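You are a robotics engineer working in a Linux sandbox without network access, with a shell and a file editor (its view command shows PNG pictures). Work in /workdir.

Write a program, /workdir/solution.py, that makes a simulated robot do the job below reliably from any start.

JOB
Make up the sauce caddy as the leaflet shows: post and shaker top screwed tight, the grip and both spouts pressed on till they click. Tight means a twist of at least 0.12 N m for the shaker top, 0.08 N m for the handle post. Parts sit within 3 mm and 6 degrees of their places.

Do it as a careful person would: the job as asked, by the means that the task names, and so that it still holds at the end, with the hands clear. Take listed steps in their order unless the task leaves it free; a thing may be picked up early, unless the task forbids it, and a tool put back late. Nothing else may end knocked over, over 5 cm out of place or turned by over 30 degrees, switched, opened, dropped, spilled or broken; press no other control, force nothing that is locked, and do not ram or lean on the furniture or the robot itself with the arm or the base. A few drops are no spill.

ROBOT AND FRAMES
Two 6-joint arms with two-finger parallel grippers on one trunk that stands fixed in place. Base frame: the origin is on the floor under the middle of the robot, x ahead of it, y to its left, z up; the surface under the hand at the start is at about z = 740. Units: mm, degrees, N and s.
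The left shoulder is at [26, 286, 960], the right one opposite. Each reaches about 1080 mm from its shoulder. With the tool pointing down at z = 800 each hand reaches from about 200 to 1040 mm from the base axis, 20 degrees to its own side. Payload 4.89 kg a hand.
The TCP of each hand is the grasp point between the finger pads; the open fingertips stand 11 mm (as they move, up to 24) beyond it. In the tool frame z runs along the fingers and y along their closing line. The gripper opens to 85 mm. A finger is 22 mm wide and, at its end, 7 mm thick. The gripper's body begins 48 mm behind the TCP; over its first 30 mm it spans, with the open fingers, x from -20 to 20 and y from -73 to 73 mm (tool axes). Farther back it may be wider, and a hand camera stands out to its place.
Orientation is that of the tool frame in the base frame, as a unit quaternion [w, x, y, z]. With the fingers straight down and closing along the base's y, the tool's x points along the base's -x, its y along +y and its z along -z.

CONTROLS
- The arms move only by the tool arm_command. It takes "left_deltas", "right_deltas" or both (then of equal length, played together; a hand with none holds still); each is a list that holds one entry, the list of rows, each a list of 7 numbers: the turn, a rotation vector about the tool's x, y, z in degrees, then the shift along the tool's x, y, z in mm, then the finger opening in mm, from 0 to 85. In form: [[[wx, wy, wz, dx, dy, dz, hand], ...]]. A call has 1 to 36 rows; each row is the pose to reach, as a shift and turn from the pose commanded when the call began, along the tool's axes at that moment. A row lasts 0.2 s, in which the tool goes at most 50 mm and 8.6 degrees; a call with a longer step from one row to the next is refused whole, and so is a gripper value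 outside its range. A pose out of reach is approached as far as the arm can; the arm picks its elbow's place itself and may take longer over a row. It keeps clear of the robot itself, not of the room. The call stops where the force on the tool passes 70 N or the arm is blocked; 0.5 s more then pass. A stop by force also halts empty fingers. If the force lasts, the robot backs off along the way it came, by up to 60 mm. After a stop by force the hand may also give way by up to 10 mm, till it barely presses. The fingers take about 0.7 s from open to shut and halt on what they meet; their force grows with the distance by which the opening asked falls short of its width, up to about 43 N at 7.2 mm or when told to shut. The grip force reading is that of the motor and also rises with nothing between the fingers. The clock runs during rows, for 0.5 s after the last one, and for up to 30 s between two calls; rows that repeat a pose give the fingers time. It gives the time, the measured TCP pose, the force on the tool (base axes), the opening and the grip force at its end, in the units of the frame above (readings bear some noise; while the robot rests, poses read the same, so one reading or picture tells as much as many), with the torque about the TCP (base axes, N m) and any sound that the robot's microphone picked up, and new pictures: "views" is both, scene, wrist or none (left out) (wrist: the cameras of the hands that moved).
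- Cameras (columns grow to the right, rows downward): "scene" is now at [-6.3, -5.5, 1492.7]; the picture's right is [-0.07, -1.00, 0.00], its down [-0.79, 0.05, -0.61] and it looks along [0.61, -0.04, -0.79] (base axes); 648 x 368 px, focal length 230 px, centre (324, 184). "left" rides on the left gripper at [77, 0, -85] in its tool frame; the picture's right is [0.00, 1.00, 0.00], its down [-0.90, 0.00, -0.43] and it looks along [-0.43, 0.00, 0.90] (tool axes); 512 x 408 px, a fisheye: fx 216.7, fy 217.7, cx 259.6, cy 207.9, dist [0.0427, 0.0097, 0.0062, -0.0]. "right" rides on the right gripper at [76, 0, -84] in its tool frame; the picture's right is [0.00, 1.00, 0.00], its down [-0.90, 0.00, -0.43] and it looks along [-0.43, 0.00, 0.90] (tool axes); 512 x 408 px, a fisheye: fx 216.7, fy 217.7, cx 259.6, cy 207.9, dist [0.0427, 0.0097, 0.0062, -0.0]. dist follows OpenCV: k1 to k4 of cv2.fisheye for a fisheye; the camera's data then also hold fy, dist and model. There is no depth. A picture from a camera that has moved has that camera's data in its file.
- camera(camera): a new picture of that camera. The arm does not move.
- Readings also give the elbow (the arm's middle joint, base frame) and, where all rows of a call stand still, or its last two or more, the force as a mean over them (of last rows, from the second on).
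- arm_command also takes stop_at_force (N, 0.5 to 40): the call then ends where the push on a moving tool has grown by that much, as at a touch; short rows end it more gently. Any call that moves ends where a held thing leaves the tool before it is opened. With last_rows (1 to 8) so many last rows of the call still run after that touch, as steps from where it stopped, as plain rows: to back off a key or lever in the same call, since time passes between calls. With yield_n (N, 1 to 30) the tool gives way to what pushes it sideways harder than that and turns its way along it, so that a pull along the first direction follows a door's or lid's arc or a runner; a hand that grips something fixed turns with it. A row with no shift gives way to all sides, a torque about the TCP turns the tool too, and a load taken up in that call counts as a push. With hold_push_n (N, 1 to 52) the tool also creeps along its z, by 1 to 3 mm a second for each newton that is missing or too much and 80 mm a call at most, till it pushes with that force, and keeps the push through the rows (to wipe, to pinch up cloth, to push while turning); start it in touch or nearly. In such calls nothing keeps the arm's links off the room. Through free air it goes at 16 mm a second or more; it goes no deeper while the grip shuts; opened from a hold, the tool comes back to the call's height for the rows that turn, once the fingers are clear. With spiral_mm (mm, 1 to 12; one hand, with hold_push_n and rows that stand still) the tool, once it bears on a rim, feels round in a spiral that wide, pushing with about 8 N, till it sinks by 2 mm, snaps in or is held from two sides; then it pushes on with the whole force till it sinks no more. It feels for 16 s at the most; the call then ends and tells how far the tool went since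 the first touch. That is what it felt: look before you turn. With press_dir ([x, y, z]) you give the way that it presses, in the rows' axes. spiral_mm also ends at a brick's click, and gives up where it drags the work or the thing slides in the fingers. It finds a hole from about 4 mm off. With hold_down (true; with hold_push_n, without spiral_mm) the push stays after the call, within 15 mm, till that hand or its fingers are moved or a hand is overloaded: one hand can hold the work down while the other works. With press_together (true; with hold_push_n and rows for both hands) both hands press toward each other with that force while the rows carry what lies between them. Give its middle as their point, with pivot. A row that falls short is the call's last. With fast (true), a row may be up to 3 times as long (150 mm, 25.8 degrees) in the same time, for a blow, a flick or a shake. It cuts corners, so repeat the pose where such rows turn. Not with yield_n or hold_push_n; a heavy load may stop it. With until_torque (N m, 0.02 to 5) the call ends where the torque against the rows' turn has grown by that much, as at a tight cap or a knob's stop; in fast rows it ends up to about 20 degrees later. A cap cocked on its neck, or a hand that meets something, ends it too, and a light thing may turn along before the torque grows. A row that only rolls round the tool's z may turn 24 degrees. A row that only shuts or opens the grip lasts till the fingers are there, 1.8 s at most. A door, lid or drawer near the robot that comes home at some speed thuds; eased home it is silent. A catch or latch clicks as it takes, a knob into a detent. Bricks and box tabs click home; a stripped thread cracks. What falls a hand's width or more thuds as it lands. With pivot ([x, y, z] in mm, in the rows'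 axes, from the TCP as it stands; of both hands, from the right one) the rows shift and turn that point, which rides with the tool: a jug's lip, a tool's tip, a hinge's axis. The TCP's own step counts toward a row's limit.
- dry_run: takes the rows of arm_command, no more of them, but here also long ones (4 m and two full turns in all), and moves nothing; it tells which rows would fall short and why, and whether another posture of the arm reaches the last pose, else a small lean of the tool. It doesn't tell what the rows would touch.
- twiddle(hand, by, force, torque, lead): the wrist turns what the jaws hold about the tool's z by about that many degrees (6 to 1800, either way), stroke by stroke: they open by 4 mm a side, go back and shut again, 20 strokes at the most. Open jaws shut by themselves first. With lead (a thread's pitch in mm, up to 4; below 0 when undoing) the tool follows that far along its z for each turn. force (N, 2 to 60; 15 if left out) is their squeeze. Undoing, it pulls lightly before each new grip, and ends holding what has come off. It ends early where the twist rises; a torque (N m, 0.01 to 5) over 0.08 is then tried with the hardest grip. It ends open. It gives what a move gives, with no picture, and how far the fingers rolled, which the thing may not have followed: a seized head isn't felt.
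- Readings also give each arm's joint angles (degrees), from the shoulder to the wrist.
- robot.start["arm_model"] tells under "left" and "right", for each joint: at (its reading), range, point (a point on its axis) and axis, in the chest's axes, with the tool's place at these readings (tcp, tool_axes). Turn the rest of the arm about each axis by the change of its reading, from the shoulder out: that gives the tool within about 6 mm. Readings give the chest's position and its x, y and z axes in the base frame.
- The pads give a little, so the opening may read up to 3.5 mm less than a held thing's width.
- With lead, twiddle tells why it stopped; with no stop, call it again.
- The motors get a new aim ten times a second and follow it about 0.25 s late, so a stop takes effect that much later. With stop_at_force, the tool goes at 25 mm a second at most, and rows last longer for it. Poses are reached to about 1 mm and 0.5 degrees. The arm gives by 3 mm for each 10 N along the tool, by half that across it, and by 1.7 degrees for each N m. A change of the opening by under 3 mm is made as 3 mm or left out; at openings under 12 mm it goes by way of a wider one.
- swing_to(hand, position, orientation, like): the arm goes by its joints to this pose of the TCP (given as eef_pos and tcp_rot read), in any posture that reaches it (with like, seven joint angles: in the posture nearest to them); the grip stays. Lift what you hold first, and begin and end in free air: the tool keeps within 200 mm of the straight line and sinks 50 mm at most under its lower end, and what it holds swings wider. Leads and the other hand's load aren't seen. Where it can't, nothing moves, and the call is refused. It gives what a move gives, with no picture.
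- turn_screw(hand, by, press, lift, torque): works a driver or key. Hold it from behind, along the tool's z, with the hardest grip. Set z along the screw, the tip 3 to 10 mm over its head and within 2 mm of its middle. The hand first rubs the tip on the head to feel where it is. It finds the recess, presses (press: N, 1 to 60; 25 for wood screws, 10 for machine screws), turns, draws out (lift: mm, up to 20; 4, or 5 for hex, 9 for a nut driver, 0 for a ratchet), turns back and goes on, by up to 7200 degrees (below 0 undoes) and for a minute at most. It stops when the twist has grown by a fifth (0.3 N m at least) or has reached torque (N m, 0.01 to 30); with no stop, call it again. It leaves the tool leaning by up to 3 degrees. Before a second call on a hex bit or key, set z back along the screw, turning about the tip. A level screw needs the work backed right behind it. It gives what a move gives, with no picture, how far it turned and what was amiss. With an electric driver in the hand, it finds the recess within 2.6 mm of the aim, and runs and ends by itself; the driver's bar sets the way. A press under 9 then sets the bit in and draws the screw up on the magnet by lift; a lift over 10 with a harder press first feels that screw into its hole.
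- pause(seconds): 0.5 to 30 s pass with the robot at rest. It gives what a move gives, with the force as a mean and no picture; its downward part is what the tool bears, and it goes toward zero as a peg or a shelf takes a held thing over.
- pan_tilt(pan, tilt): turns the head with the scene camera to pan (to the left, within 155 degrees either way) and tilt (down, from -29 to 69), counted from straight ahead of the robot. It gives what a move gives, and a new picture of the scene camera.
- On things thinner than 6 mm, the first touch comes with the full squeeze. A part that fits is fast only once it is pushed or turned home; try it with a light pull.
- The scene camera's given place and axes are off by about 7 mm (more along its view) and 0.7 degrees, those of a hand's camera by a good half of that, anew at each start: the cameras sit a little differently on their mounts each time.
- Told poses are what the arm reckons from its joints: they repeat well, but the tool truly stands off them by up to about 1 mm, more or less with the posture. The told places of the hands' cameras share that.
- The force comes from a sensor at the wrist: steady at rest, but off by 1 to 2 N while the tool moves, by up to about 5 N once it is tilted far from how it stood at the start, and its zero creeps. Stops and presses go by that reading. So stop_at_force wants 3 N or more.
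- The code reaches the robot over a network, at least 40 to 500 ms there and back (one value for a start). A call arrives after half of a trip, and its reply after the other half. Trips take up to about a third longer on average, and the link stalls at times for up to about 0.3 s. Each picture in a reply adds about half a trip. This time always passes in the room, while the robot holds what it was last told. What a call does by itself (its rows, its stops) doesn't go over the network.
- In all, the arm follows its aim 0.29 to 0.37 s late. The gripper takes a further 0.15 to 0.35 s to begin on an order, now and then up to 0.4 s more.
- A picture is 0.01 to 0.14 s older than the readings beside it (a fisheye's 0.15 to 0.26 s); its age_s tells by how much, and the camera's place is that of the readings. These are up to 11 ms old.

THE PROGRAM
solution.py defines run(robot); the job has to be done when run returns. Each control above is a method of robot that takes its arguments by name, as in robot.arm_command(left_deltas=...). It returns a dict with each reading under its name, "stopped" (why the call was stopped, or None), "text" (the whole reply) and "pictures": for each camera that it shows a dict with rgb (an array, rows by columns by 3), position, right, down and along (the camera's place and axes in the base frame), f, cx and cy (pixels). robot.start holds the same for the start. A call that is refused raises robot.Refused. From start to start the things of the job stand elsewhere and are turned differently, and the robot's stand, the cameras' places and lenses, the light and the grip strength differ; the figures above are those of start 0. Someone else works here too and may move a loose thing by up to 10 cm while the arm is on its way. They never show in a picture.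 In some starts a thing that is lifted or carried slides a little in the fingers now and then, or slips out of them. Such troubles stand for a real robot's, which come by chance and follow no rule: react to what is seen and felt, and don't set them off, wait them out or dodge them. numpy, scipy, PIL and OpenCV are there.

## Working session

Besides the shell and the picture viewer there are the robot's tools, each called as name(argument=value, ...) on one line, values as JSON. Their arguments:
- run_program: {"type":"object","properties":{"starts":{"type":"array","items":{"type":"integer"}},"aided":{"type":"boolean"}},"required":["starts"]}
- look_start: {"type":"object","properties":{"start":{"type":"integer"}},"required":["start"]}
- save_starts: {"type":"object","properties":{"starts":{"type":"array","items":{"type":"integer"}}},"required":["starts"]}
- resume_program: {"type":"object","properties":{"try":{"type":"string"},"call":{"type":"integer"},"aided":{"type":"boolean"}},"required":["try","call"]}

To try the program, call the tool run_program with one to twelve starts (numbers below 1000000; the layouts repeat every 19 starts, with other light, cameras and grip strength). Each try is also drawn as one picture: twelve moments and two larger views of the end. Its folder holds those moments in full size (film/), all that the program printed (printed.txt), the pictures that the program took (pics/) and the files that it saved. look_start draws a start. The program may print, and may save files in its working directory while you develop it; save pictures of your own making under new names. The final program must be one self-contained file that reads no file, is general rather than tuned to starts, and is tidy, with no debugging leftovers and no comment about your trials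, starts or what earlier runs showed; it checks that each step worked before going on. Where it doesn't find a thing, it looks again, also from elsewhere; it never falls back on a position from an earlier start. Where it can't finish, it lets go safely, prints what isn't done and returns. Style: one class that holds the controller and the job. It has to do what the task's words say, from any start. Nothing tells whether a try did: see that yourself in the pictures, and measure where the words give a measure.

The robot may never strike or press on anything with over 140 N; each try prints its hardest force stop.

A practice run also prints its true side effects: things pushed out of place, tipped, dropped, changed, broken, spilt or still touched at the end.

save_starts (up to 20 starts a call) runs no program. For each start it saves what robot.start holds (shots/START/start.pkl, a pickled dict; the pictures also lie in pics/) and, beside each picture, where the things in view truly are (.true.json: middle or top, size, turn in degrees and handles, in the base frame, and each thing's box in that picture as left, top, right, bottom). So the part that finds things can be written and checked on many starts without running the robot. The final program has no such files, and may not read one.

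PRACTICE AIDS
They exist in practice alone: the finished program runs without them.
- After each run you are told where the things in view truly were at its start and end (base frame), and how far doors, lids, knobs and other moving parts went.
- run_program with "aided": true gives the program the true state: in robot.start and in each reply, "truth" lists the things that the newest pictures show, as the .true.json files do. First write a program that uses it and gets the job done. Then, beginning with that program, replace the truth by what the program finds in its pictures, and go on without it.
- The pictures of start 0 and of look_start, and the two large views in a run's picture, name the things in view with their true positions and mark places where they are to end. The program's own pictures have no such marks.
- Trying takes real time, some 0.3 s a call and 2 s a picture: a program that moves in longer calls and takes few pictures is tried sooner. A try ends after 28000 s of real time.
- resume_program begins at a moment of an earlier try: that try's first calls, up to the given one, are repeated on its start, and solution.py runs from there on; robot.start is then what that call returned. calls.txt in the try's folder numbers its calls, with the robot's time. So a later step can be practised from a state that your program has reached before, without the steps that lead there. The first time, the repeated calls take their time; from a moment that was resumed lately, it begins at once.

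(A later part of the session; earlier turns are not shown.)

```bash
cd /workdir/runs; sed -n '/== stand post/,/== survey/p' 041_start60/trace.txt | cut -c1-330 | head -30; sed -n '78,95p' 041_start60/calls.txt | paste -sd';'; grep -c "fell short" */trace.txt | grep -v ":0"
```

```text
== stand post call 54 t 64.5 pic 16
    find post 1 25 [ 622.8 -201.8  751.7] tilt 94 0.82 0.82 err [1.8 0.2 0.7] 95
    namespace(merit=np.float64(28.399884878544853), hand='left', pick=array([ 638.8, -201.8,  768.2, -180. ,  -25. ]), put=array([692. ,   8.5, 825.8, -40. ,  69.3]), width=np.float64(14.0), spot=array([703.6,  -1.3, 770. ]), upright=np.True_)
    find post 2 25 [ 622.8 -201.8  751.7] tilt 94 0.83 0.82 err [1.8 0.2 0.7] 95
    feel post True [-23.2  29.9  -1.4] [2.1, 1.0, -1.4]
== fetch post call 72 t 108.1 pic 18
    find post 1 25 [705.4  -3.7 843. ] tilt 0 0.62 0.62 err [ 1.4 -1.7  0. ] 0
    find post 2 25 [704.7  -3.7 843. ] tilt 0 0.67 0.67 err [ 0.7 -1.7  0. ] 0
== aim post call 85 t 126.6 pic 20
    namespace(merit=np.float64(34.0), hand='left', lean=0, pick_yaw=np.float64(0.0), put_yaw=np.float64(0.0))
    caddy 1 [698.  -32.9 270.3] [] 390 1.00 ([697.0, -31.0, 761.0], -90.0)
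    caddy 1 [698.  -32.9 270.3] [] 390 1.00 ([697.0, -31.0, 761.0], -90.0)
Setback: the left hand fell short.
  in aim post 89 left [728.9 -33.6 936.4  -0.2   0.8] []
== survey call 93 t 138.0 pic 21
78 115.6 s arm_command;79 115.7 s camera;80 118.5 s arm_command;81 120.0 s arm_command;82 121.2 s arm_command;83 124.3 s arm_command;84 125.6 s arm_command;85 126.6 s arm_command;86 127.0 s dry_run;87 132.0 s arm_command;88 132.1 s camera;89 133.3 s arm_command;90 134.4 s arm_command;91 135.7 s arm_command;92 137.1 s arm_command;93 138.0 s arm_command;94 138.1 s dry_run;95 142.0 s arm_command
031_start10/trace.txt:6
034_start34/trace.txt:1
041_start60/trace.txt:1
```

```bash
cd /workdir/runs; grep -A4 "== stand grip" 041_start64/trace.txt | cut -c1-250 | head -14; grep "namespace.*pick=" 041_start64/trace.txt | cut -c1-200 | tail -10; echo; grep "namespace.*pick=" 041_start58/trace.txt | cut -c1-200 | sed -n 3,14p; grep -n "find grip" 041_start72/trace.txt | cut -c1-120 | sed -n 4,30p
```

```text
== stand grip call 225 t 386.0 pic 36
    find grip 1 25 [ 476.8 -246.2  754.9] tilt 69 0.78 0.78 err [ 0.8  1.8 -0.1] 70
    None
    find grip 2 25 [ 474.5 -247.   754.9] tilt 69 0.77 0.75 err [-1.5  1.  -0.1] 70
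Setback: the fingers met something over the handle grip.
--
== stand grip call 277 t 456.5 pic 50
    find grip 1 25 [ 475.2 -248.5  754.9] tilt 69 0.77 0.77 err [-0.8  0.5 -0.1] 70
    namespace(merit=np.float64(-11.71814474954514), hand='right', pick=array([ 473.1, -247.2,  768.6,  149. ,  -35. ]), put=array([ 352.4, -191.5,  768.6,   80. ,  -35. ]), width=np.float64(34.0), spot=array([ 352., -194.,  740.]), upright=np.False_)
    find grip 2 25 [ 475.2 -248.5  754.9] tilt 69 0.81 0.81 err [-0.8  0.5 -0.1] 70
Setback: the fingers met something over the handle grip.
--
== stand grip call 331 t 534.6 pic 64
    find grip 1 25 [ 476.  -247.8  754.9] tilt 69 0.79 0.79 err [ 0.   0.2 -0.1] 70
    namespace(merit=np.float64(21.32881161222103), hand='right', pick=array([ 455.4, -320.5,  768.9,   -3. ,   15. ]), put=array([413.9, -88.2, 812.8, -60. , -79.3]), width=np.float64(14.0), spot=arra
    namespace(merit=np.float64(-10.601323014571019), hand='right', pick=array([ 473.3, -244.6,  767.5,  -26. ,   42. ]), put=array([ 611.3, -337.8,  767.5,   80. ,   42. ]), width=np.float64(34.0), sp
    namespace(merit=np.float64(-13.161116087340353), hand='right', pick=array([ 474.6, -245.6,  768.6,  147. ,  -35. ]), put=array([ 352.4, -191.5,  768.6,   80. ,  -35. ]), width=np.float64(34.0), sp
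    namespace(merit=np.float64(-11.71814474954514), hand='right', pick=array([ 473.1, -247.2,  768.6,  149. ,  -35. ]), put=array([ 352.4, -191.5,  768.6,   80. ,  -35. ]), width=np.float64(34.0), spo
    namespace(merit=np.float64(-15.520756164493113), hand='right', pick=array([ 476.4, -246. ,  769.8,  -33. ,   25. ]), put=array([ 472.3, -413.8,  769.8, -140. ,   25. ]), width=np.float64(34.0), sp
    namespace(merit=np.float64(-15.529509017053394), hand='right', pick=array([ 475.7, -247.5,  769.8,  -34. ,   25. ]), put=array([ 472.3, -413.8,  769.8, -140. ,   25. ]), width=np.float64(34.0), sp
    namespace(merit=np.float64(-10.782626161518941), hand='right', pick=array([ 492.6, -253.6,  764.7,  -25. ,  -57. ]), put=array([ 433.5, -231.4,  772.8, -120. ,   12.4]), width=np.float64(34.0), sp
    namespace(merit=np.float64(-19.566219681574026), hand='right', pick=array([ 489.9, -257.3,  764.7,  -33. ,  -57. ]), put=array([ 433.5, -231.4,  772.8, -120. ,   12.4]), width=np.float64(34.0), sp
    namespace(merit=np.float64(-19.953303153169927), hand='right', pick=array([ 487.8, -252.3,  769.8,  -27. ,  -25. ]), put=array([ 493.7, -323.8,  769.1,  100. ,   44.4]), width=np.float64(34.0), sp
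    namespace(merit=np.float64(-16.223990593651997), hand='left', pick=array([ 472. , -245.6,  767.5,  -34. ,   42. ]), put=array([ 428.4, -232.7,  767.5,  -20. ,   42. ]), width=np.float64(34.0), spo

    namespace(merit=np.float64(5.394725031859448), hand='right', pick=array([ 493.4, -174.9,  767.2,  107. ,   35. ]), put=array([ 466.9, -250.2,  762.2,  -80. ,  -60. ]), width=np.float64(28.0), spot
    namespace(merit=np.float64(7.27164769434469), hand='right', pick=array([ 493.2, -175. ,  767.2,  102. ,   35. ]), put=array([ 466.9, -250.2,  762.2,  -80. ,  -60. ]), width=np.float64(28.0), spot=
    namespace(merit=np.float64(-1.405899300827313), hand='left', pick=array([ 493.4, -174.9,  767.2,  108. ,   35. ]), put=array([412.2,  -8.2, 762.2, -60. , -60. ]), width=np.float64(28.0), spot=arra
    namespace(merit=np.float64(-7.573615190810655), hand='left', pick=array([ 495.1, -175.6,  767.2,  111. ,   35. ]), put=array([412.2,  -8.2, 762.2, -60. , -60. ]), width=np.float64(28.0), spot=arra
    namespace(merit=np.float64(-4.367596332400009), hand='right', pick=array([ 493.4, -174.2,  767.2,  106. ,   35. ]), put=array([ 466.9, -250.2,  762.2,  -80. ,  -60. ]), width=np.float64(28.0), spo
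    namespace(merit=np.float64(-7.831611861497191), hand='right', pick=array([ 494.2, -175.7,  767.2,  108. ,   35. ]), put=array([ 466.9, -250.2,  762.2,  -80. ,  -60. ]), width=np.float64(28.0), spo
    namespace(merit=np.float64(-10.570463612244598), hand='right', pick=array([ 492.8, -176.7,  766.5,  101. ,   42. ]), put=array([ 466.8, -249.6,  763.8,  -80. ,  -53. ]), width=np.float64(28.0), sp
    namespace(merit=np.float64(-14.665233821233015), hand='left', pick=array([ 494.2, -174.9,  767.2,  107. ,   35. ]), put=array([412.2,  -8.2, 762.2, -60. , -60. ]), width=np.float64(28.0), spot=arr
    namespace(merit=np.float64(-12.471315653527942), hand='right', pick=array([ 493.9, -176.6,  766. ,  -76. ,  -45. ]), put=array([ 471.7, -247.4,  764.5,  120. ,   50. ]), width=np.float64(28.0), sp
    namespace(merit=np.float64(-14.58203701898353), hand='right', pick=array([ 493.5, -174.1,  767.2,  110. ,   35. ]), put=array([ 466.9, -250.2,  762.2,  -80. ,  -60. ]), width=np.float64(28.0), spo
    namespace(merit=np.float64(29.267348640154168), hand='left', pick=array([413.3,  51. , 767.2,  -7. ,  35. ]), put=array([432.2,  80.2, 762.2,  60. , -60. ]), width=np.float64(28.0), spot=array([42
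    namespace(merit=np.float64(29.586769561097945), hand='left', pick=array([416.3,  52.2, 767.2, -18. ,  35. ]), put=array([419.4, 151.6, 762.2,  20. , -60. ]), width=np.float64(28.0), spot=array([40
79:    find grip 12 43 [627.2  63.  753. ] tilt 180 0.75 0.41 err [ 1.2 -1.   0. ] 180
83:    find grip 1 25 [626.5  63.8 753. ] tilt 180 0.76 0.76 err [ 0.5 -0.2  0. ] 180
85:    find grip 2 25 [626.5  64.5 753. ] tilt 180 0.84 0.86 err [0.5 0.5 0. ] 180
100:    find grip 12 45 [622.8  42.  753. ] tilt 180 0.81 0.43 err [ 1.8 -1.   0. ] 180
104:    find grip 1 25 [622.8  41.2 753. ] tilt 180 0.79 0.79 err [ 1.8 -1.8  0. ] 180
106:    find grip 2 25 [622.8  42.8 753. ] tilt 180 0.87 0.89 err [ 1.8 -0.2  0. ] 180
120:    find grip 12 46 [611.5 218.2 757. ] tilt 90 0.55 0.00 err [ 1.5 -0.8  0. ] 90
124:    find grip 1 25 [610.8 220.5 757. ] tilt 90 0.60 0.60 err [0.8 1.5 0. ] 90
126:    find grip 2 25 [610.8 220.5 757. ] tilt 90 0.79 0.86 err [0.8 1.5 0. ] 90
140:    find grip 12 45 [613.8 219.8 753. ] tilt 180 0.72 0.00 err [2.8 1.8 0. ] 0
144:    find grip 1 25 [616.  218.2 753. ] tilt 180 0.90 0.90 err [5.  0.2 0. ] 0
146:    find grip 2 25 [616. 219. 753.] tilt 180 0.90 0.86 err [5. 1. 0.] 0
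160:    find grip 12 45 [613.8 217.5 757. ] tilt 90 0.62 0.00 err [ 1.8 -0.5  0. ] 90
164:    find grip 1 25 [613.  218.2 757. ] tilt 90 0.67 0.67 err [1.  0.2 0. ] 90
166:    find grip 2 25 [613. 219. 757.] tilt 90 0.76 0.79 err [1. 1. 0.] 90
180:    find grip 12 44 [613.  200.2 753. ] tilt 180 0.69 0.00 err [1.  2.2 0. ] 0
184:    find grip 1 25 [615.2 199.5 753. ] tilt 180 0.89 0.89 err [3.2 1.5 0. ] 0
186:    find grip 2 25 [616.8 199.5 753. ] tilt 180 0.84 0.79 err [4.8 1.5 0. ] 0
200:    find grip 12 38 [611.5 198.8 757. ] tilt 90 0.60 0.00 err [ 0.5 -0.2  0. ] 90
204:    find grip 1 25 [613.  200.2 757. ] tilt 90 0.65 0.65 err [2.  1.2 0. ] 90
206:    find grip 2 25 [612.2 198.8 757. ] tilt 90 0.74 0.77 err [ 1.2 -0.2  0. ] 90
220:    find grip 12 46 [613.8 200.2 753. ] tilt 180 0.68 0.00 err [1.8 2.2 0. ] 0
236:    find grip 12 25 [613.8 201.8 753. ] tilt 180 0.69 0.00 err [1.8 3.8 0. ] 0
240:    find grip 1 25 [616. 198. 753.] tilt 180 0.89 0.89 err [4. 0. 0.] 0
242:    find grip 2 25 [617.5 198.8 753. ] tilt 180 0.85 0.82 err [5.5 0.8 0. ] 0
256:    find grip 12 43 [615.2 196.5 757. ] tilt 90 0.67 0.00 err [ 2.2 -0.5  0. ] 90
260:    find grip 1 25 [614.5 197.2 757. ] tilt 90 0.65 0.65 err [1.5 0.2 0. ] 90
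```

```bash
cd /workdir; ls; ls runs | tail -15; wc -l src/*; cat build.sh
```

```text
build.sh
dev
pics
runs
shots
solution.py
src
start0
039_start105
039_start106
039_start107
039_start108
039_start109
040_start103
040_start48
041_start58
041_start60
041_start62
041_start64
041_start65
041_start67
041_start70
041_start72
  333 src/a_geometry.py
  413 src/b_vision.py
  303 src/c_motion.py
  174 src/d_seeing.py
  265 src/e_steps.py
   64 src/x_dev.py
   25 src/x_drop.py
   23 src/x_exp.py
    4 src/z_main.py
 1604 total
#!/bin/sh
cd /workdir; tail=""; for f in ${@:-z_main}; do tail="$tail src/$f.py"; done
cat src/a_geometry.py src/b_vision.py src/c_motion.py src/d_seeing.py src/e_steps.py $tail > solution.py; python3 -c "import ast;ast.parse(open('solution.py').read())"; wc -l solution.py
```

```bash
cd /workdir; cat src/e_steps*
```

```text
    # -------------------------------------------------------------------------------------------------------- steps

    def grasp(self, hand, name, width):
        found = self.fingers(hand, 0)
        if abs(found - width) > 2.5:
            self.mishaps.append((hand, self.pose(hand)))
            raise RuntimeError("the fingers closed to %.1f mm, not on the %s" % (found, PARTS[name].label))

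    def reach_down(self, hand, name, pose):
        """Bring the open fingers down round a part."""
        if self.feel(hand, pose, force=6, step=5) and self.pose(hand)[2] > pose[2] + 2.5:
            self.mishaps.append((hand, pose))
            raise RuntimeError("the fingers met something over the " + PARTS[name].label)

    def take(self, hand, name, place):
        """Note that a part is now in the hand, with its place in the tool's axes, and lift it."""
        position, axes = self.frame(hand)
        del self.places[name]
        self.seated.pop(name, None)
        self.handled.add(name)
        self.heard = []
        self.held = SimpleNamespace(hand=hand, name=name, place=((place[0] - position) @ axes, place[1] @ axes),
                                    width=self.reading[hand + "_gripper_width"], taken_at=self.pose(hand))
        self.rise(hand, 22)

    def held_place(self):
        position, axes = self.frame(self.held.hand)
        return position + axes @ self.held.place[0], axes @ self.held.place[1]

    def release(self, origin):
        """Open the fingers on a part that now stands at the given point."""
        held, self.held = self.held, None
        self.places[held.name] = (origin, Z)
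        self.fingers(held.hand, held.width + 13)

    def set_down(self, pose, ground):
        """Carry the held part over to a pose, lower it till it touches, and draw the hand back."""
        hand = self.held.hand
        self.travel(hand, pose + UP * 25)
        self.feel(hand, pose - UP * 20, step=4)
        self.release(np.r_[self.held_place()[0][:2], ground])
        self.move(hand, drawn_back(self.pose(hand), 45), step=15)

    def stand_up(self, name, plan):
        """Swing a lying part upright and set it down.  One that lies on its head takes two such swings."""
        views = [self.look_at(plan.hand, middle_of(name, self.places[name]), plan.pick[3], 220)]
        self.confirm(name, views)
        plan = self.plan_stand(name) or plan
        hand = plan.hand
        self.fingers(hand, plan.width + 20)
        self.travel(hand, plan.pick + UP * (plan.width + 20))
        self.confirm(name, views + [self.look(hand)])
        self.reach_down(hand, name, plan.pick)
        self.grasp(hand, name, plan.width - 0.5)
        self.take(hand, name, self.places[name])
        self.set_down(plan.put, plan.spot[2])
        if not plan.upright or name != "post":  # only the post's two ends cannot be mistaken for each other
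            del self.places[name]
            self.rise(hand, 40)
            self.survey()

    def set_aside(self, name, crowd):
        """Take an upright part to a free spot away from a given point."""
        for spot in sorted(self.free_spots(name), key=lambda spot: -min(np.linalg.norm(spot - crowd), 200)):
            plan = self.plan_carry(name, spot)
            if plan:
                self.fetch(name, plan)
                self.set_down(pose_with(self.held.place[0], spot, plan.put_yaw, plan.lean), spot[2])
                return True
        return False

    def make_room(self, name):
        """Set aside the loose part that hems another one in most, even if it has to come out of its well."""
        middle, hosts = middle_of(name, self.places[name]), [PARTS[other].host for other in self.seated]
        gaps = {other: np.linalg.norm((origin - middle)[:2]) - PARTS[other].height
                for other, (origin, axis) in self.others(name).items()
                if axis[2] > 0.9 and (other not in self.seated or other in WELLS and other not in hosts)}
        if not any(gaps[other] < 25 and self.set_aside(other, middle) for other in sorted(gaps, key=gaps.get)):
            raise RuntimeError("no room to take hold of the " + PARTS[name].label)

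    def prepare(self, name):
        """Get a part upright and free to be taken; return the plan for carrying it to its place."""
        for _ in range(6):
            upright = self.stands_upright(name)
            plan = self.plan_carry(name, self.home(name)) if upright else self.plan_stand(name)
            if not plan:
                self.make_room(name)
            elif not upright:
                self.stand_up(name, plan)
            else:
                return plan
        raise RuntimeError("the %s does not come to stand free" % PARTS[name].label)

    def fetch(self, name, plan):
        """Pick up an upright part, centring it between the fingers from two sides."""
        spec, origin = PARTS[name], self.places[name][0]
        hand, views = plan.hand, []
        self.fingers(hand, spec.width + 18)
        for height in (50, 10):
            above = origin + Z * (spec.height - spec.hold + height)
            self.travel(hand, grasp_pose(name, above, plan.pick_yaw, plan.lean))
            views.append(self.look(hand))
            origin = self.confirm(name, views)
        self.reach_down(hand, name, grasp_pose(name, origin, plan.pick_yaw, plan.lean))
        self.grasp(hand, name, spec.width)
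        for turn in (90, -90, 70, -70, 50, -50):
            sweep = grasp_pose(name, origin, plan.pick_yaw + np.linspace(0, turn, 13), plan.lean)
            if self.clearance(hand, sweep, spec.width + 12, (name,)).min() > 5:
                self.fingers(hand, spec.width + 12)
                self.move(hand, *sweep[1:])
                self.grasp(hand, name, spec.width)
                break
        position, axes = self.frame(hand)
        self.take(hand, name, (np.r_[(position + axes[:, 2] * tip_reach(spec.width))[:2], origin[2]], Z))

    def insert(self, name, plan):
        """Lower the held part onto or into its place, trying round about if it lands on a rim."""
        spec, hand = PARTS[name], plan.hand
        sink = spec.entry - proud(name)

        def pose_at(origin):
            return pose_with(self.held.place[0], origin, plan.put_yaw, plan.lean)

        self.travel(hand, pose_at(self.home(name) + Z * (spec.entry + 25)))
        self.track_caddy(self.look(hand))
        target, shift, touches = self.home(name), np.zeros(3), []
        if spec.host:
            target[:2] = (target[:2] + self.places[spec.host][0][:2]) / 2
        for _ in range(30):
            rim = max([0] + [touch[2] for touch in touches])
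            self.move(hand, pose_at(target + shift + Z * (spec.entry + rim + 9)), step=15)
            self.feel(hand, pose_at(target + shift - Z * 5), force=5)
            if spec.host == "post" and len(touches) % 8 == 7 and self.held_place()[0][2] > target[2] + 6:
                self.push(hand, 8, spiral_mm=5)  # the post stands firm enough to be rubbed on; bottles would sway
                self.ease(hand)
            touch = self.held_place()[0] - target - Z * spec.entry
            if touch[2] < -spec.entry - 3.5:
                break
            if touch[2] < rim - 0.6 * sink:
                self.note_seated(name)
                return
            touches.append(touch)
            shift = next_probe(touches, spec.play, sink)
            self.rise(hand, rim + 7 - touch[2])
        raise RuntimeError("the %s did not go into its place" % spec.label)

    def press(self, name, forces):
        """Push on a cap, harder each time, till it clicks."""
        state = self.seated[name]
        for force in (None, *forces):
            if force and not state.fast:
                self.push(self.hand, force)
            state.fast = any("snap" in sound or "click" in sound for sound in self.heard)
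        self.ease(self.hand)

    def press_from_above(self, name):
        """Press a cap home with the fingertips on its top, which takes more force than the grip can pass on."""
        spec = PARTS[name]
        shoulder = self.places[name][0] + Z * (spec.height if name == "grip" else 19)
        poses = np.vstack([tip_pose(shoulder, np.arange(-195, 196, 15.0), lean, 13) for lean in (0, 10, -10)])
        merits = {hand: self.merit(hand, poses, 13, (name, spec.host)) - abs(poses[:, 4]) / 2 for hand in HANDS}
        hand = max(HANDS, key=lambda hand: merits[hand].max() + 5 * (hand == self.hand))
        pose = poses[merits[hand].argmax()]
        self.fingers(hand, 13)
        self.travel(hand, pose + UP * 20)
        self.feel(hand, pose - UP * 5)
        self.press(name, (25, 33, 41, 47, 52))
        self.rise(hand, 25)
        if not self.seated[name].fast:
            raise RuntimeError("the %s did not click" % spec.label)

    def screw(self, name):
        """Run a part down its thread stroke by stroke, till three ever firmer strokes reach the twist asked."""
        spec, thread, state, centre = PARTS[name], THREADS[name], self.seated[name], self.places[name][0]
        strokes = self.plan_strokes(name, centre)
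        hand, slack = strokes.hand, 0

        def poses_at(yaws):
            to_go = thread.length * max(0, 1 - state.turned / thread.turn)
            return grasp_pose(name, centre + Z * to_go, yaws, strokes.lean)

        self.fingers(hand, spec.width + 10)
        self.travel(hand, poses_at(strokes.first) + UP * (spec.height - spec.hold + 12))
        self.feel(hand, poses_at(strokes.first), force=6, step=5)
        while not state.fast:
            if slack > 12:
                raise RuntimeError("the %s does not get tight" % spec.label)
            self.grasp(hand, name, spec.width)
            final = state.turned >= thread.turn
            sweep = min(strokes.sweep, 50 if final else thread.turn + 20 - state.turned)
            firmer = 1 + min(state.tight / 8 + slack / 30, 0.35)
            self.push(hand, thread.final_push * firmer if final else thread.push, sweep)
            state.turned, twist = state.turned + sweep, self.twist(hand)
            self.ease(hand)
            self.fingers(hand, spec.width + 10)
            if final:
                reached = twist - self.twist(hand) > thread.twist
                state.tight, slack = state.tight + int(reached), slack + int(not reached)
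                state.fast = state.tight >= 3
            if not state.fast:
                yaws = np.linspace(strokes.first - sweep, strokes.first, int(np.ceil(sweep / 7.5)) + 1)
                self.move(hand, *poses_at(yaws[1:]))
        self.rise(hand, spec.height - spec.hold + 20)

    def fit(self, name):
        """Bring a part to its place and fasten it, going on from wherever an earlier attempt got to."""
        spec = PARTS[name]
        if name not in self.seated:
            plan = self.prepare(name)
            if self.remaining()[0] != name:  # what had to leave its well goes back first
                self.set_aside(name, self.home(name))
                return
            self.fetch(name, plan)
            self.insert(name, plan)
            if name in PRESSED:
                self.press(name, (12, 20))
            self.release(np.r_[self.held_place()[0][:2], self.home(name)[2]])
            self.rise(self.hand, spec.height - spec.hold + 12)
        if not self.seated[name].fast:
            (self.screw if name in THREADS else self.press_from_above)(name)
        self.verify(name)

    def let_go(self):
        """Put a part that is still in the air back where it was taken, open the fingers and lift both hands clear."""
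        if self.held and self.held.name in self.seated:
            self.places[self.held.name] = (self.home(self.held.name), Z)
        elif self.held:
            hand, pose = self.held.hand, self.held.taken_at
            with suppress(RuntimeError, self.robot.Refused):
                self.rise(hand, 25)
                self.travel(hand, pose + UP * 35)
                self.feel(hand, pose - UP * 10)
        self.held = None
        for hand in (self.hand, HANDS[self.hand == "left"]):
            with suppress(RuntimeError, self.robot.Refused):
                if self.opening[hand] == 0:
                    self.fingers(hand, self.reading[hand + "_gripper_width"] + 13)
                self.rise(hand, np.clip(1000 - self.pose(hand)[2], 0, 70))

    def remaining(self):
        return [name for name in PARTS if name not in self.seated or not self.seated[name].fast]

    def run(self):
        """Survey, fit what is left and survey again, starting over after each setback."""
        stuck = []
        while stuck.count(self.remaining()) < 6 and self.setbacks < 20:
            try:
                self.survey()
                if not self.remaining():
                    break
                for _ in range(len(PARTS) + 4):
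                    if self.remaining():
                        self.fit(self.remaining()[0])
            except (RuntimeError, self.robot.Refused) as setback:
                print("Setback: %s." % setback)
                self.let_go()
                self.setbacks += 1
            stuck.append(self.remaining())
        for hand in HANDS:
            with suppress(RuntimeError, self.robot.Refused):
                if self.caddy is not None:
                    self.park(hand)
        left = ", ".join(PARTS[name].label for name in self.remaining())
        print("Not done: %s." % left if left else "The caddy is made up.")
```

```bash
cd /workdir; cat src/c_motion.py
```

```text
class SauceCaddyJob:
    """Drives the two arms and makes up the caddy.  A step that goes wrong raises RuntimeError and is tried again."""

    def __init__(self, robot):
        self.robot = robot
        self.reading = robot.start
        self.heard = []        # sounds since a part was last taken
        self.opening = {hand: min(85.0, robot.start[hand + "_gripper_width"]) for hand in HANDS}
        self.mount = {hand: np.zeros(6) for hand in HANDS}
        self.tint = {}         # the table's colour in each camera
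        self.calibrated = False
        self.table = None      # near, far, right and left edge
        self.leaflet = None    # middle of its front foot and the heading into it
        self.caddy = None      # x, y, yaw
        self.places = {}       # every part that is known and not in a hand
        self.handled = set()   # parts that have been in a hand
        self.seated = {}       # parts in their places, with how far they have been fastened
        self.held = None
        self.hand = HANDS[0]   # the hand that moved last
        self.mishaps = []      # hand and pose of each move that fell short or met something
        self.setbacks = 0

    # ------------------------------------------------------------------------------------------------------- moving

    def frame(self, hand):
        w, x, y, z = self.reading[hand + "_tcp_rot"]
        return np.array(self.reading[hand + "_eef_pos"], float), Rotation.from_quat([x, y, z, w]).as_matrix()

    def pose(self, hand):
        position, axes = self.frame(hand)
        yaw = np.degrees(np.arctan2(-axes[0, 1], axes[1, 1]))
        joints = self.reading[hand + "_joint angles"]
        yaw += 360 * np.round((SIDE[hand] * (joints[6] - joints[0]) - yaw) / 360)
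        return np.r_[position, yaw, np.degrees(np.arctan2(axes[:, 2] @ heading(yaw), -axes[2, 2]))]

    def command(self, hand, rows, **options):
        """Play rows of turn and shift.  Any stop but an awaited touch is a setback."""
        rows = [[*map(float, row), float(self.opening[hand])] for row in rows]
        self.reading, self.hand = self.robot.arm_command(**{hand + "_deltas": [rows]}, **options), hand
        if self.reading.get("heard"):
            self.heard.append(str(self.reading["heard"]))
        stop = self.reading["stopped"] or ""
        if self.held:
            label, width = PARTS[self.held.name].label, self.reading[self.held.hand + "_gripper_width"]
            if "left the tool" in stop or width < 2:
                self.held = None
                raise RuntimeError("the %s slipped out of the fingers" % label)
            if abs(width - self.held.width) > 3:
                self.held.width = width
                raise RuntimeError("the %s shifted in the fingers" % label)
        if stop and "as much as was asked" not in stop and "left the tool" not in stop and "spiral_mm" not in options:
            self.mishaps.append((hand, self.pose(hand)))
            raise RuntimeError(stop)
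        return "as much as was asked" in stop

    def rows_for(self, hand, path):
        position, axes = self.frame(hand)
        turns = Rotation.from_matrix(axes.T @ tool_axes(path)).as_rotvec(degrees=True)
        for earlier, turn in zip(turns, turns[1:]):
            if np.linalg.norm(turn - earlier) > 180:  # go on past half a turn
                turn -= 360 * unit(turn)
        return np.c_[turns, (path[:, :3] - position) @ axes]

    def move(self, hand, *poses, step=45, **options):
        """Go through the poses in straight lines; tell whether a touch ended the move."""
        path = interpolate([self.pose(hand), *poses], step, 8)
        while len(path):
            count = 20 if np.ptp(path[:36, 3]) + np.ptp(path[:36, 4]) > 160 else 36
            leg, path = path[:count], path[count:]
            if self.command(hand, self.rows_for(hand, leg), **options):
                return True
            if abs(self.pose(hand) - leg[-1]).max() > 8:
                self.mishaps.append((hand, np.asarray(poses[-1], float)))
                raise RuntimeError("the %s hand fell short" % hand)
        return False

    def in_reach(self, hand, poses):
        """Ask the robot whether the arm can follow the way through the poses."""
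        rows = self.rows_for(hand, interpolate([self.pose(hand), *poses], 120, 25))
        rows = np.c_[rows, np.full(len(rows), self.opening[hand])][::-(len(rows) // 37 + 1)][::-1].tolist()
        return "fall short" not in self.robot.dry_run(**{hand + "_deltas": [rows]})["text"]

    def feel(self, hand, pose, force=4, step=3):
        return self.move(hand, pose, step=step, stop_at_force=force)

    def rise(self, hand, height):
        self.move(hand, self.pose(hand) + UP * height, step=15)

    def fingers(self, hand, opening):
        self.opening[hand] = min(opening, 85)
        self.command(hand, [np.zeros(6)])
        return self.reading[hand + "_gripper_width"]

    def push(self, hand, force, turn=0.0, **options):
        """Push straight down, while turning the fingertips clockwise about the vertical."""
        down = self.frame(hand)[1].T @ -Z
        angles = np.linspace(0, turn, int(np.ceil(turn / 8)) + 1)[1:] if turn else np.zeros(6)
        if turn:
            options["pivot"] = [0.0, 0.0, float(tip_reach(self.reading[hand + "_gripper_width"]))]
        self.command(hand, [[*down * angle, 0, 0, 0] for angle in angles], hold_push_n=force,
                     press_dir=down.tolist(), **options)

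    def ease(self, hand):
        """Take the push off the tool."""
        lift = ARM_GIVE * max(self.reading[hand + "_contact_force"][2], 0) * (self.frame(hand)[1].T @ Z)
        self.command(hand, [[0, 0, 0, *lift * share] for share in (0.5, 1)])

    def twist(self, hand):
        """The torque about the vertical through the fingertips.  Its zero depends on the pose."""
        lever = self.frame(hand)[1][:, 2] * tip_reach(self.reading[hand + "_gripper_width"]) / 1000
        return self.reading[hand + "_ft_torque"][2] - np.cross(lever, self.reading[hand + "_contact_force"])[2]

    # ----------------------------------------------------------------------------------------------------- planning

    def home(self, name):
        return caddy_point(self.caddy, *PARTS[name].seat, TABLE + PARTS[name].home)

    def pillars(self, skip):
        """The parts and the stud as upright cylinders: x, y, radius, top."""
        pillars = [[*self.home("post")[:2], 3, DECK + 12]] if "post" not in skip else []
        for name, (origin, axis) in self.places.items():
            if name in skip:
                continue
            profile = PARTS[name].profile
            if axis[2] > 0.9:
                pillars += [[*origin[:2], max(low[0], high[0]), origin[2] + high[1]]
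                            for low, high in zip(profile, profile[1:]) if high[1] > low[1]]
            else:
                for height in np.arange(3, PARTS[name].height, 8):
                    centre, radius = origin + axis * height, radius_at(name, height)
                    pillars.append([*centre[:2], radius + 1, centre[2] + radius])
        return pillars

    def room_gap(self, points, skip):
        """How far each point stays from the wall, the leaflet, the caddy and the parts."""
        x, y, z = np.moveaxis(points, -1, 0)
        behind, across = local_xy(self.leaflet, x, y)
        to_leaflet = np.maximum(np.maximum(0.259 * (z - TABLE) - 0.966 * behind, abs(across) - 210), z - TABLE - 290)
        u, v = local_xy(self.caddy, x, y)
        to_caddy = np.maximum(np.maximum(abs(u) - CADDY_HALF[0], abs(v) - CADDY_HALF[1]), z - DECK)
        to_next_table = np.maximum(y - self.table[2] + 70, z - TABLE - 110)
        gap = np.minimum(np.minimum(self.table[1] - x, to_leaflet), np.minimum(to_caddy, to_next_table))
        low, high = points.reshape(-1, 3).min(0) - 30, points.reshape(-1, 3).max(0) + 30
        for px, py, radius, top in self.pillars(skip):
            if top > low[2] and low[0] - radius < px < high[0] + radius and low[1] - radius < py < high[1] + radius:
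                gap = np.minimum(gap, np.maximum(np.hypot(x - px, y - py) - radius, z - top))
        return gap

    def clearance(self, hand, poses, opening, skip=(), load=None, slack=0):
        """The free space round the hand at each pose, up to 30 mm; below zero over `slack` beyond the arm's limits."""
        poses = np.atleast_2d(poses)
        local = hand_points(round(opening))
        body = local[:, 2] < -30
        if load is not None:
            local, body = np.vstack([local, load]), np.r_[body, np.ones(len(load), bool)]
        points = (local @ np.swapaxes(tool_axes(poses), 1, 2) + poses[:, None, :3]).astype(np.float32)
        margin, balls = arm_posture(hand, poses)
        gap = np.minimum(self.room_gap(points, skip).min(1), points[:, body, 2].min(1) - TABLE)
        gap = np.minimum(gap, np.minimum(self.room_gap(balls, skip), balls[..., 2] - TABLE).min(1) - 48)
        return np.minimum(np.minimum(gap, 30), 3 * (margin + slack))

    def shunned(self, hand, poses):
        """For each pose, how often something has gone wrong close to it."""
        return sum((abs(poses - pose) < [50, 50, 120, 35, 11]).all(1) for who, pose in self.mishaps if who == hand)

    def merit(self, hand, poses, opening, skip):
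        """How good each pose is to come down to: roomy, well within reach and with little turn of the wrist."""
        gap = np.minimum(*(self.clearance(hand, poses + UP * height, opening, skip) for height in (0, 30)))
        reach = np.minimum(arm_posture(hand, poses)[0], arm_posture(hand, poses + UP * 130)[0])
        reach = np.minimum(reach, 25) / 5 - 10 * (reach < 0)
        room = np.minimum(gap, 12) + 3 * np.minimum(gap - 3, 0)
        return room + reach - abs(poses[:, 3]) / 100 - 10 * self.shunned(hand, poses)

    def fall_risk(self, way):
        """How much harm a load could come to on a way: it counts how long, how high and how near an edge it runs."""
        near, _, right, left = self.table
        x, y, z = interpolate(way, 10, 4)[:, :3].T
        to_edge = np.min([x - near, y - right, left - y], 0)
        return np.sum((z - min(way[0][2], way[-1][2]) + 40) * np.interp(to_edge, [0, 150], [4, 1]))

    def route(self, hand, goal):
        """A way with room all along it, or else the least narrow one."""
        start, opening, load, narrow = self.pose(hand), self.opening[hand], None, []
        if self.held and self.held.hand == hand:
            opening, load = self.held.width, solid_points(self.held.name, self.held.place)
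        gaps_at = partial(self.clearance, hand, opening=opening, load=load, slack=6)
        ways = high_ways(start, goal)
        if load is not None:
            ways = sorted(ways + low_ways(start, goal, gaps_at), key=lambda way: self.fall_risk([start, *way]))
        for way in ways:
            path = interpolate([start, start, *way], 15, 8)
            gaps = gaps_at(path)
            gaps[np.linalg.norm((path - start)[:, :3], axis=1) < 60] += max(4 - gaps[0], 0)
            if gaps.min() >= 18 and self.in_reach(hand, way):
                return way
            if 0 < gaps.min() < 18:
                narrow.append((np.sum(np.maximum(18 - gaps, 0) ** 6) ** (1 / 6) + len(narrow) / 10, way))
        for _, way in sorted(narrow, key=lambda entry: entry[0])[:12]:
            if self.in_reach(hand, way):
                return way
        self.mishaps.append((hand, goal))
        raise RuntimeError("no free way for the %s hand" % hand)

    def travel(self, hand, goal):
        """Bring a hand over to a pose, with the other one out of its way."""
        self.park(HANDS[hand == "left"])
        self.move(hand, *self.route(hand, goal))

    def park(self, hand):
        if np.linalg.norm(self.pose(hand) - parked(SIDE[hand])) > 20:
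            self.move(hand, *self.route(hand, parked(SIDE[hand])))

    def plan_carry(self, name, target):
        """Choose the hand, the lean and the two headings for taking an upright part to a target, if there is room."""
        spec, origin, yaws = PARTS[name], self.places[name][0], np.arange(-195, 196, 15.0)
        best = SimpleNamespace(merit=-np.inf)
        for lean in (0, 12, -12, 24, -24, -36, -48):
            for hand in HANDS:
                picks, puts = grasp_pose(name, origin, yaws, lean), grasp_pose(name, target, yaws, lean)
                at_pick = self.merit(hand, picks, spec.width + 18, (name,))
                at_put = self.merit(hand, puts, spec.width + 12, (name, spec.host))
                merit = at_pick.max() + at_put.max() - abs(lean) / 4
                if merit > best.merit:
                    best = SimpleNamespace(merit=merit, hand=hand, lean=lean, pick_yaw=yaws[at_pick.argmax()],
                                           put_yaw=yaws[at_put.argmax()])
            if best.merit > 28:
                break
        return best if best.merit > -20 else None

    def free_spots(self, name):
        """A few places with room to set a part down, the nearest first; for the post also the empty caddy's deck."""
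        near, far, right, left = self.table
        cells = grid(np.arange(near + 50, far - 50, 20), np.arange(right + 50, left - 50, 20), TABLE)
        cost = np.linalg.norm(cells - self.places[name][0], axis=1) - 8 * np.minimum(self.room_gap(cells, (name,)), 60)
        spots = [caddy_point(self.caddy, u, 6, DECK) for u in (-31, 31) if name == "post"]
        for _ in range(6):
            spots.append(cells[cost.argmin()])
            cost[np.linalg.norm(cells - spots[-1], axis=1) < 90] = np.inf
        return [spot for spot in spots if spot[2] == DECK or self.room_gap(spot[None], (name,))[0] > 32]

    def plan_swing(self, name, azimuths, stations, width, swing):
        """Choose how to take a fallen part at one of some stations along it, swing it up and set it on a free spot."""
        place, picks = self.places[name], []
        for way, lean in [(1, -57), (1, -45), (1, -35), (1, -25), (1, -15), (1, 0),
                          (-1, 42), (-1, 35), (-1, 25), (-1, 15), (-1, 0)]:
            yaws = np.add.outer(azimuths, [-360, 0, 360]).ravel() + 90 - 90 * way
            for rank, station in enumerate(stations):
                point, angle = place[0] + place[1] * station, np.radians(lean)
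                room = point[2] - ground_at(self.caddy, *point[:2]) - 1.5 - 11 * abs(np.sin(angle))
                local = [0, 0, tip_reach(width) - min(room / np.cos(angle), 9)]
                picks += [(*pose, way, rank) for pose in pose_with(local, point, yaws[abs(yaws) < 230], lean)]
        picks, solid, opening = np.array(picks), solid_points(name, place), min(width + 20, 85)
        spots = self.free_spots(name)[::1 if swing else -1]
        yaws, best = np.arange(-160, 161, 20.0), SimpleNamespace(merit=-np.inf)
        for hand in HANDS:
            at_pick = self.merit(hand, picks[:, :5], opening, (name,)) - 2 * picks[:, 6]
            for index in np.argsort(-at_pick)[:20]:
                pick, lean = picks[index, :5], picks[index, 4] + picks[index, 5] * swing
                load = np.vstack([(solid - pick[:3]) @ tool_axes(pick), [[x, 0, tip_reach(width)] for x in (-12, 12)]])
                local = (middle_of(name, place) - pick[:3]) @ tool_axes(pick)
                height = -((load - local) @ tool_axes([0, 0, 0, 0, lean])[2]).min()
                for rank, spot in enumerate(spots):
                    if at_pick[index] + 16 - rank / 2 < max(best.merit, -20):
                        break
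                    puts = pose_with(local, spot + Z * height, yaws, lean)
                    at_put = [self.merit(hand, poses, opening, (name,)) for poses in (puts, drawn_back(puts, 45))]
                    merit = at_pick[index] + np.minimum(*at_put) - rank / 2
                    if merit.max() > best.merit:
                        best = SimpleNamespace(merit=merit.max(), hand=hand, pick=pick, put=puts[merit.argmax()],
                                               width=width, spot=spot, upright=swing == tilt_of(place))
        return best if best.merit > -20 else None

    def plan_stand(self, name):
        """Plan to swing a fallen part upright or nearer to it, or else to shift it as it lies, even by its ends."""
        spec, tilt, azimuth = PARTS[name], tilt_of(self.places[name]), azimuth_of(self.places[name])
        azimuths, swing = ([azimuth], min(tilt, 95)) if tilt < 170 else (np.arange(-180, 180, 30), 90)
        width, either_way = 2 * radius_at(name, spec.waist[0]), np.add.outer(azimuths, [0, 180]).ravel()
        ways = [(azimuths, spec.waist, width, swing), (either_way, spec.waist, width, 0)]
        if spec.height < 75 and abs(tilt - 90) < 10:
            ways.append((either_way - 90, [spec.height / 2], spec.height, 0))
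        return next(filter(None, (self.plan_swing(name, *way) for way in ways)), None)

    def plan_strokes(self, name, origin):
        """Choose the hand, the lean and the widest sweep of headings for screwing a part."""
        spec, yaws = PARTS[name], np.arange(-210, 211, 5.0)
        best = SimpleNamespace(merit=-np.inf)
        for lean in (0, 10, -10, 20, -20, 28, -28):
            for hand in HANDS:
                poses = grasp_pose(name, origin, yaws, lean)
                gap = self.clearance(hand, poses, spec.width + 10, (name, spec.host), slack=-2)
                for need in (10, 6, 3):
                    run = longest_run(gap > need + 4 * self.shunned(hand, poses))
                    if run is None or run[0] == run[1]:
                        continue
                    middle, sweep = yaws[list(run)].mean(), min(yaws[run[1]] - yaws[run[0]], 180)
                    merit = min(sweep, 100) * (need + 2) / 12 - abs(lean) / 2 + 25 * (hand == self.hand)
                    if merit > best.merit:
                        best = SimpleNamespace(merit=merit, hand=hand, lean=lean, first=middle + sweep / 2, sweep=sweep)
        if best.merit == -np.inf:
            raise RuntimeError("no room to turn the " + spec.label)
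        return best
```

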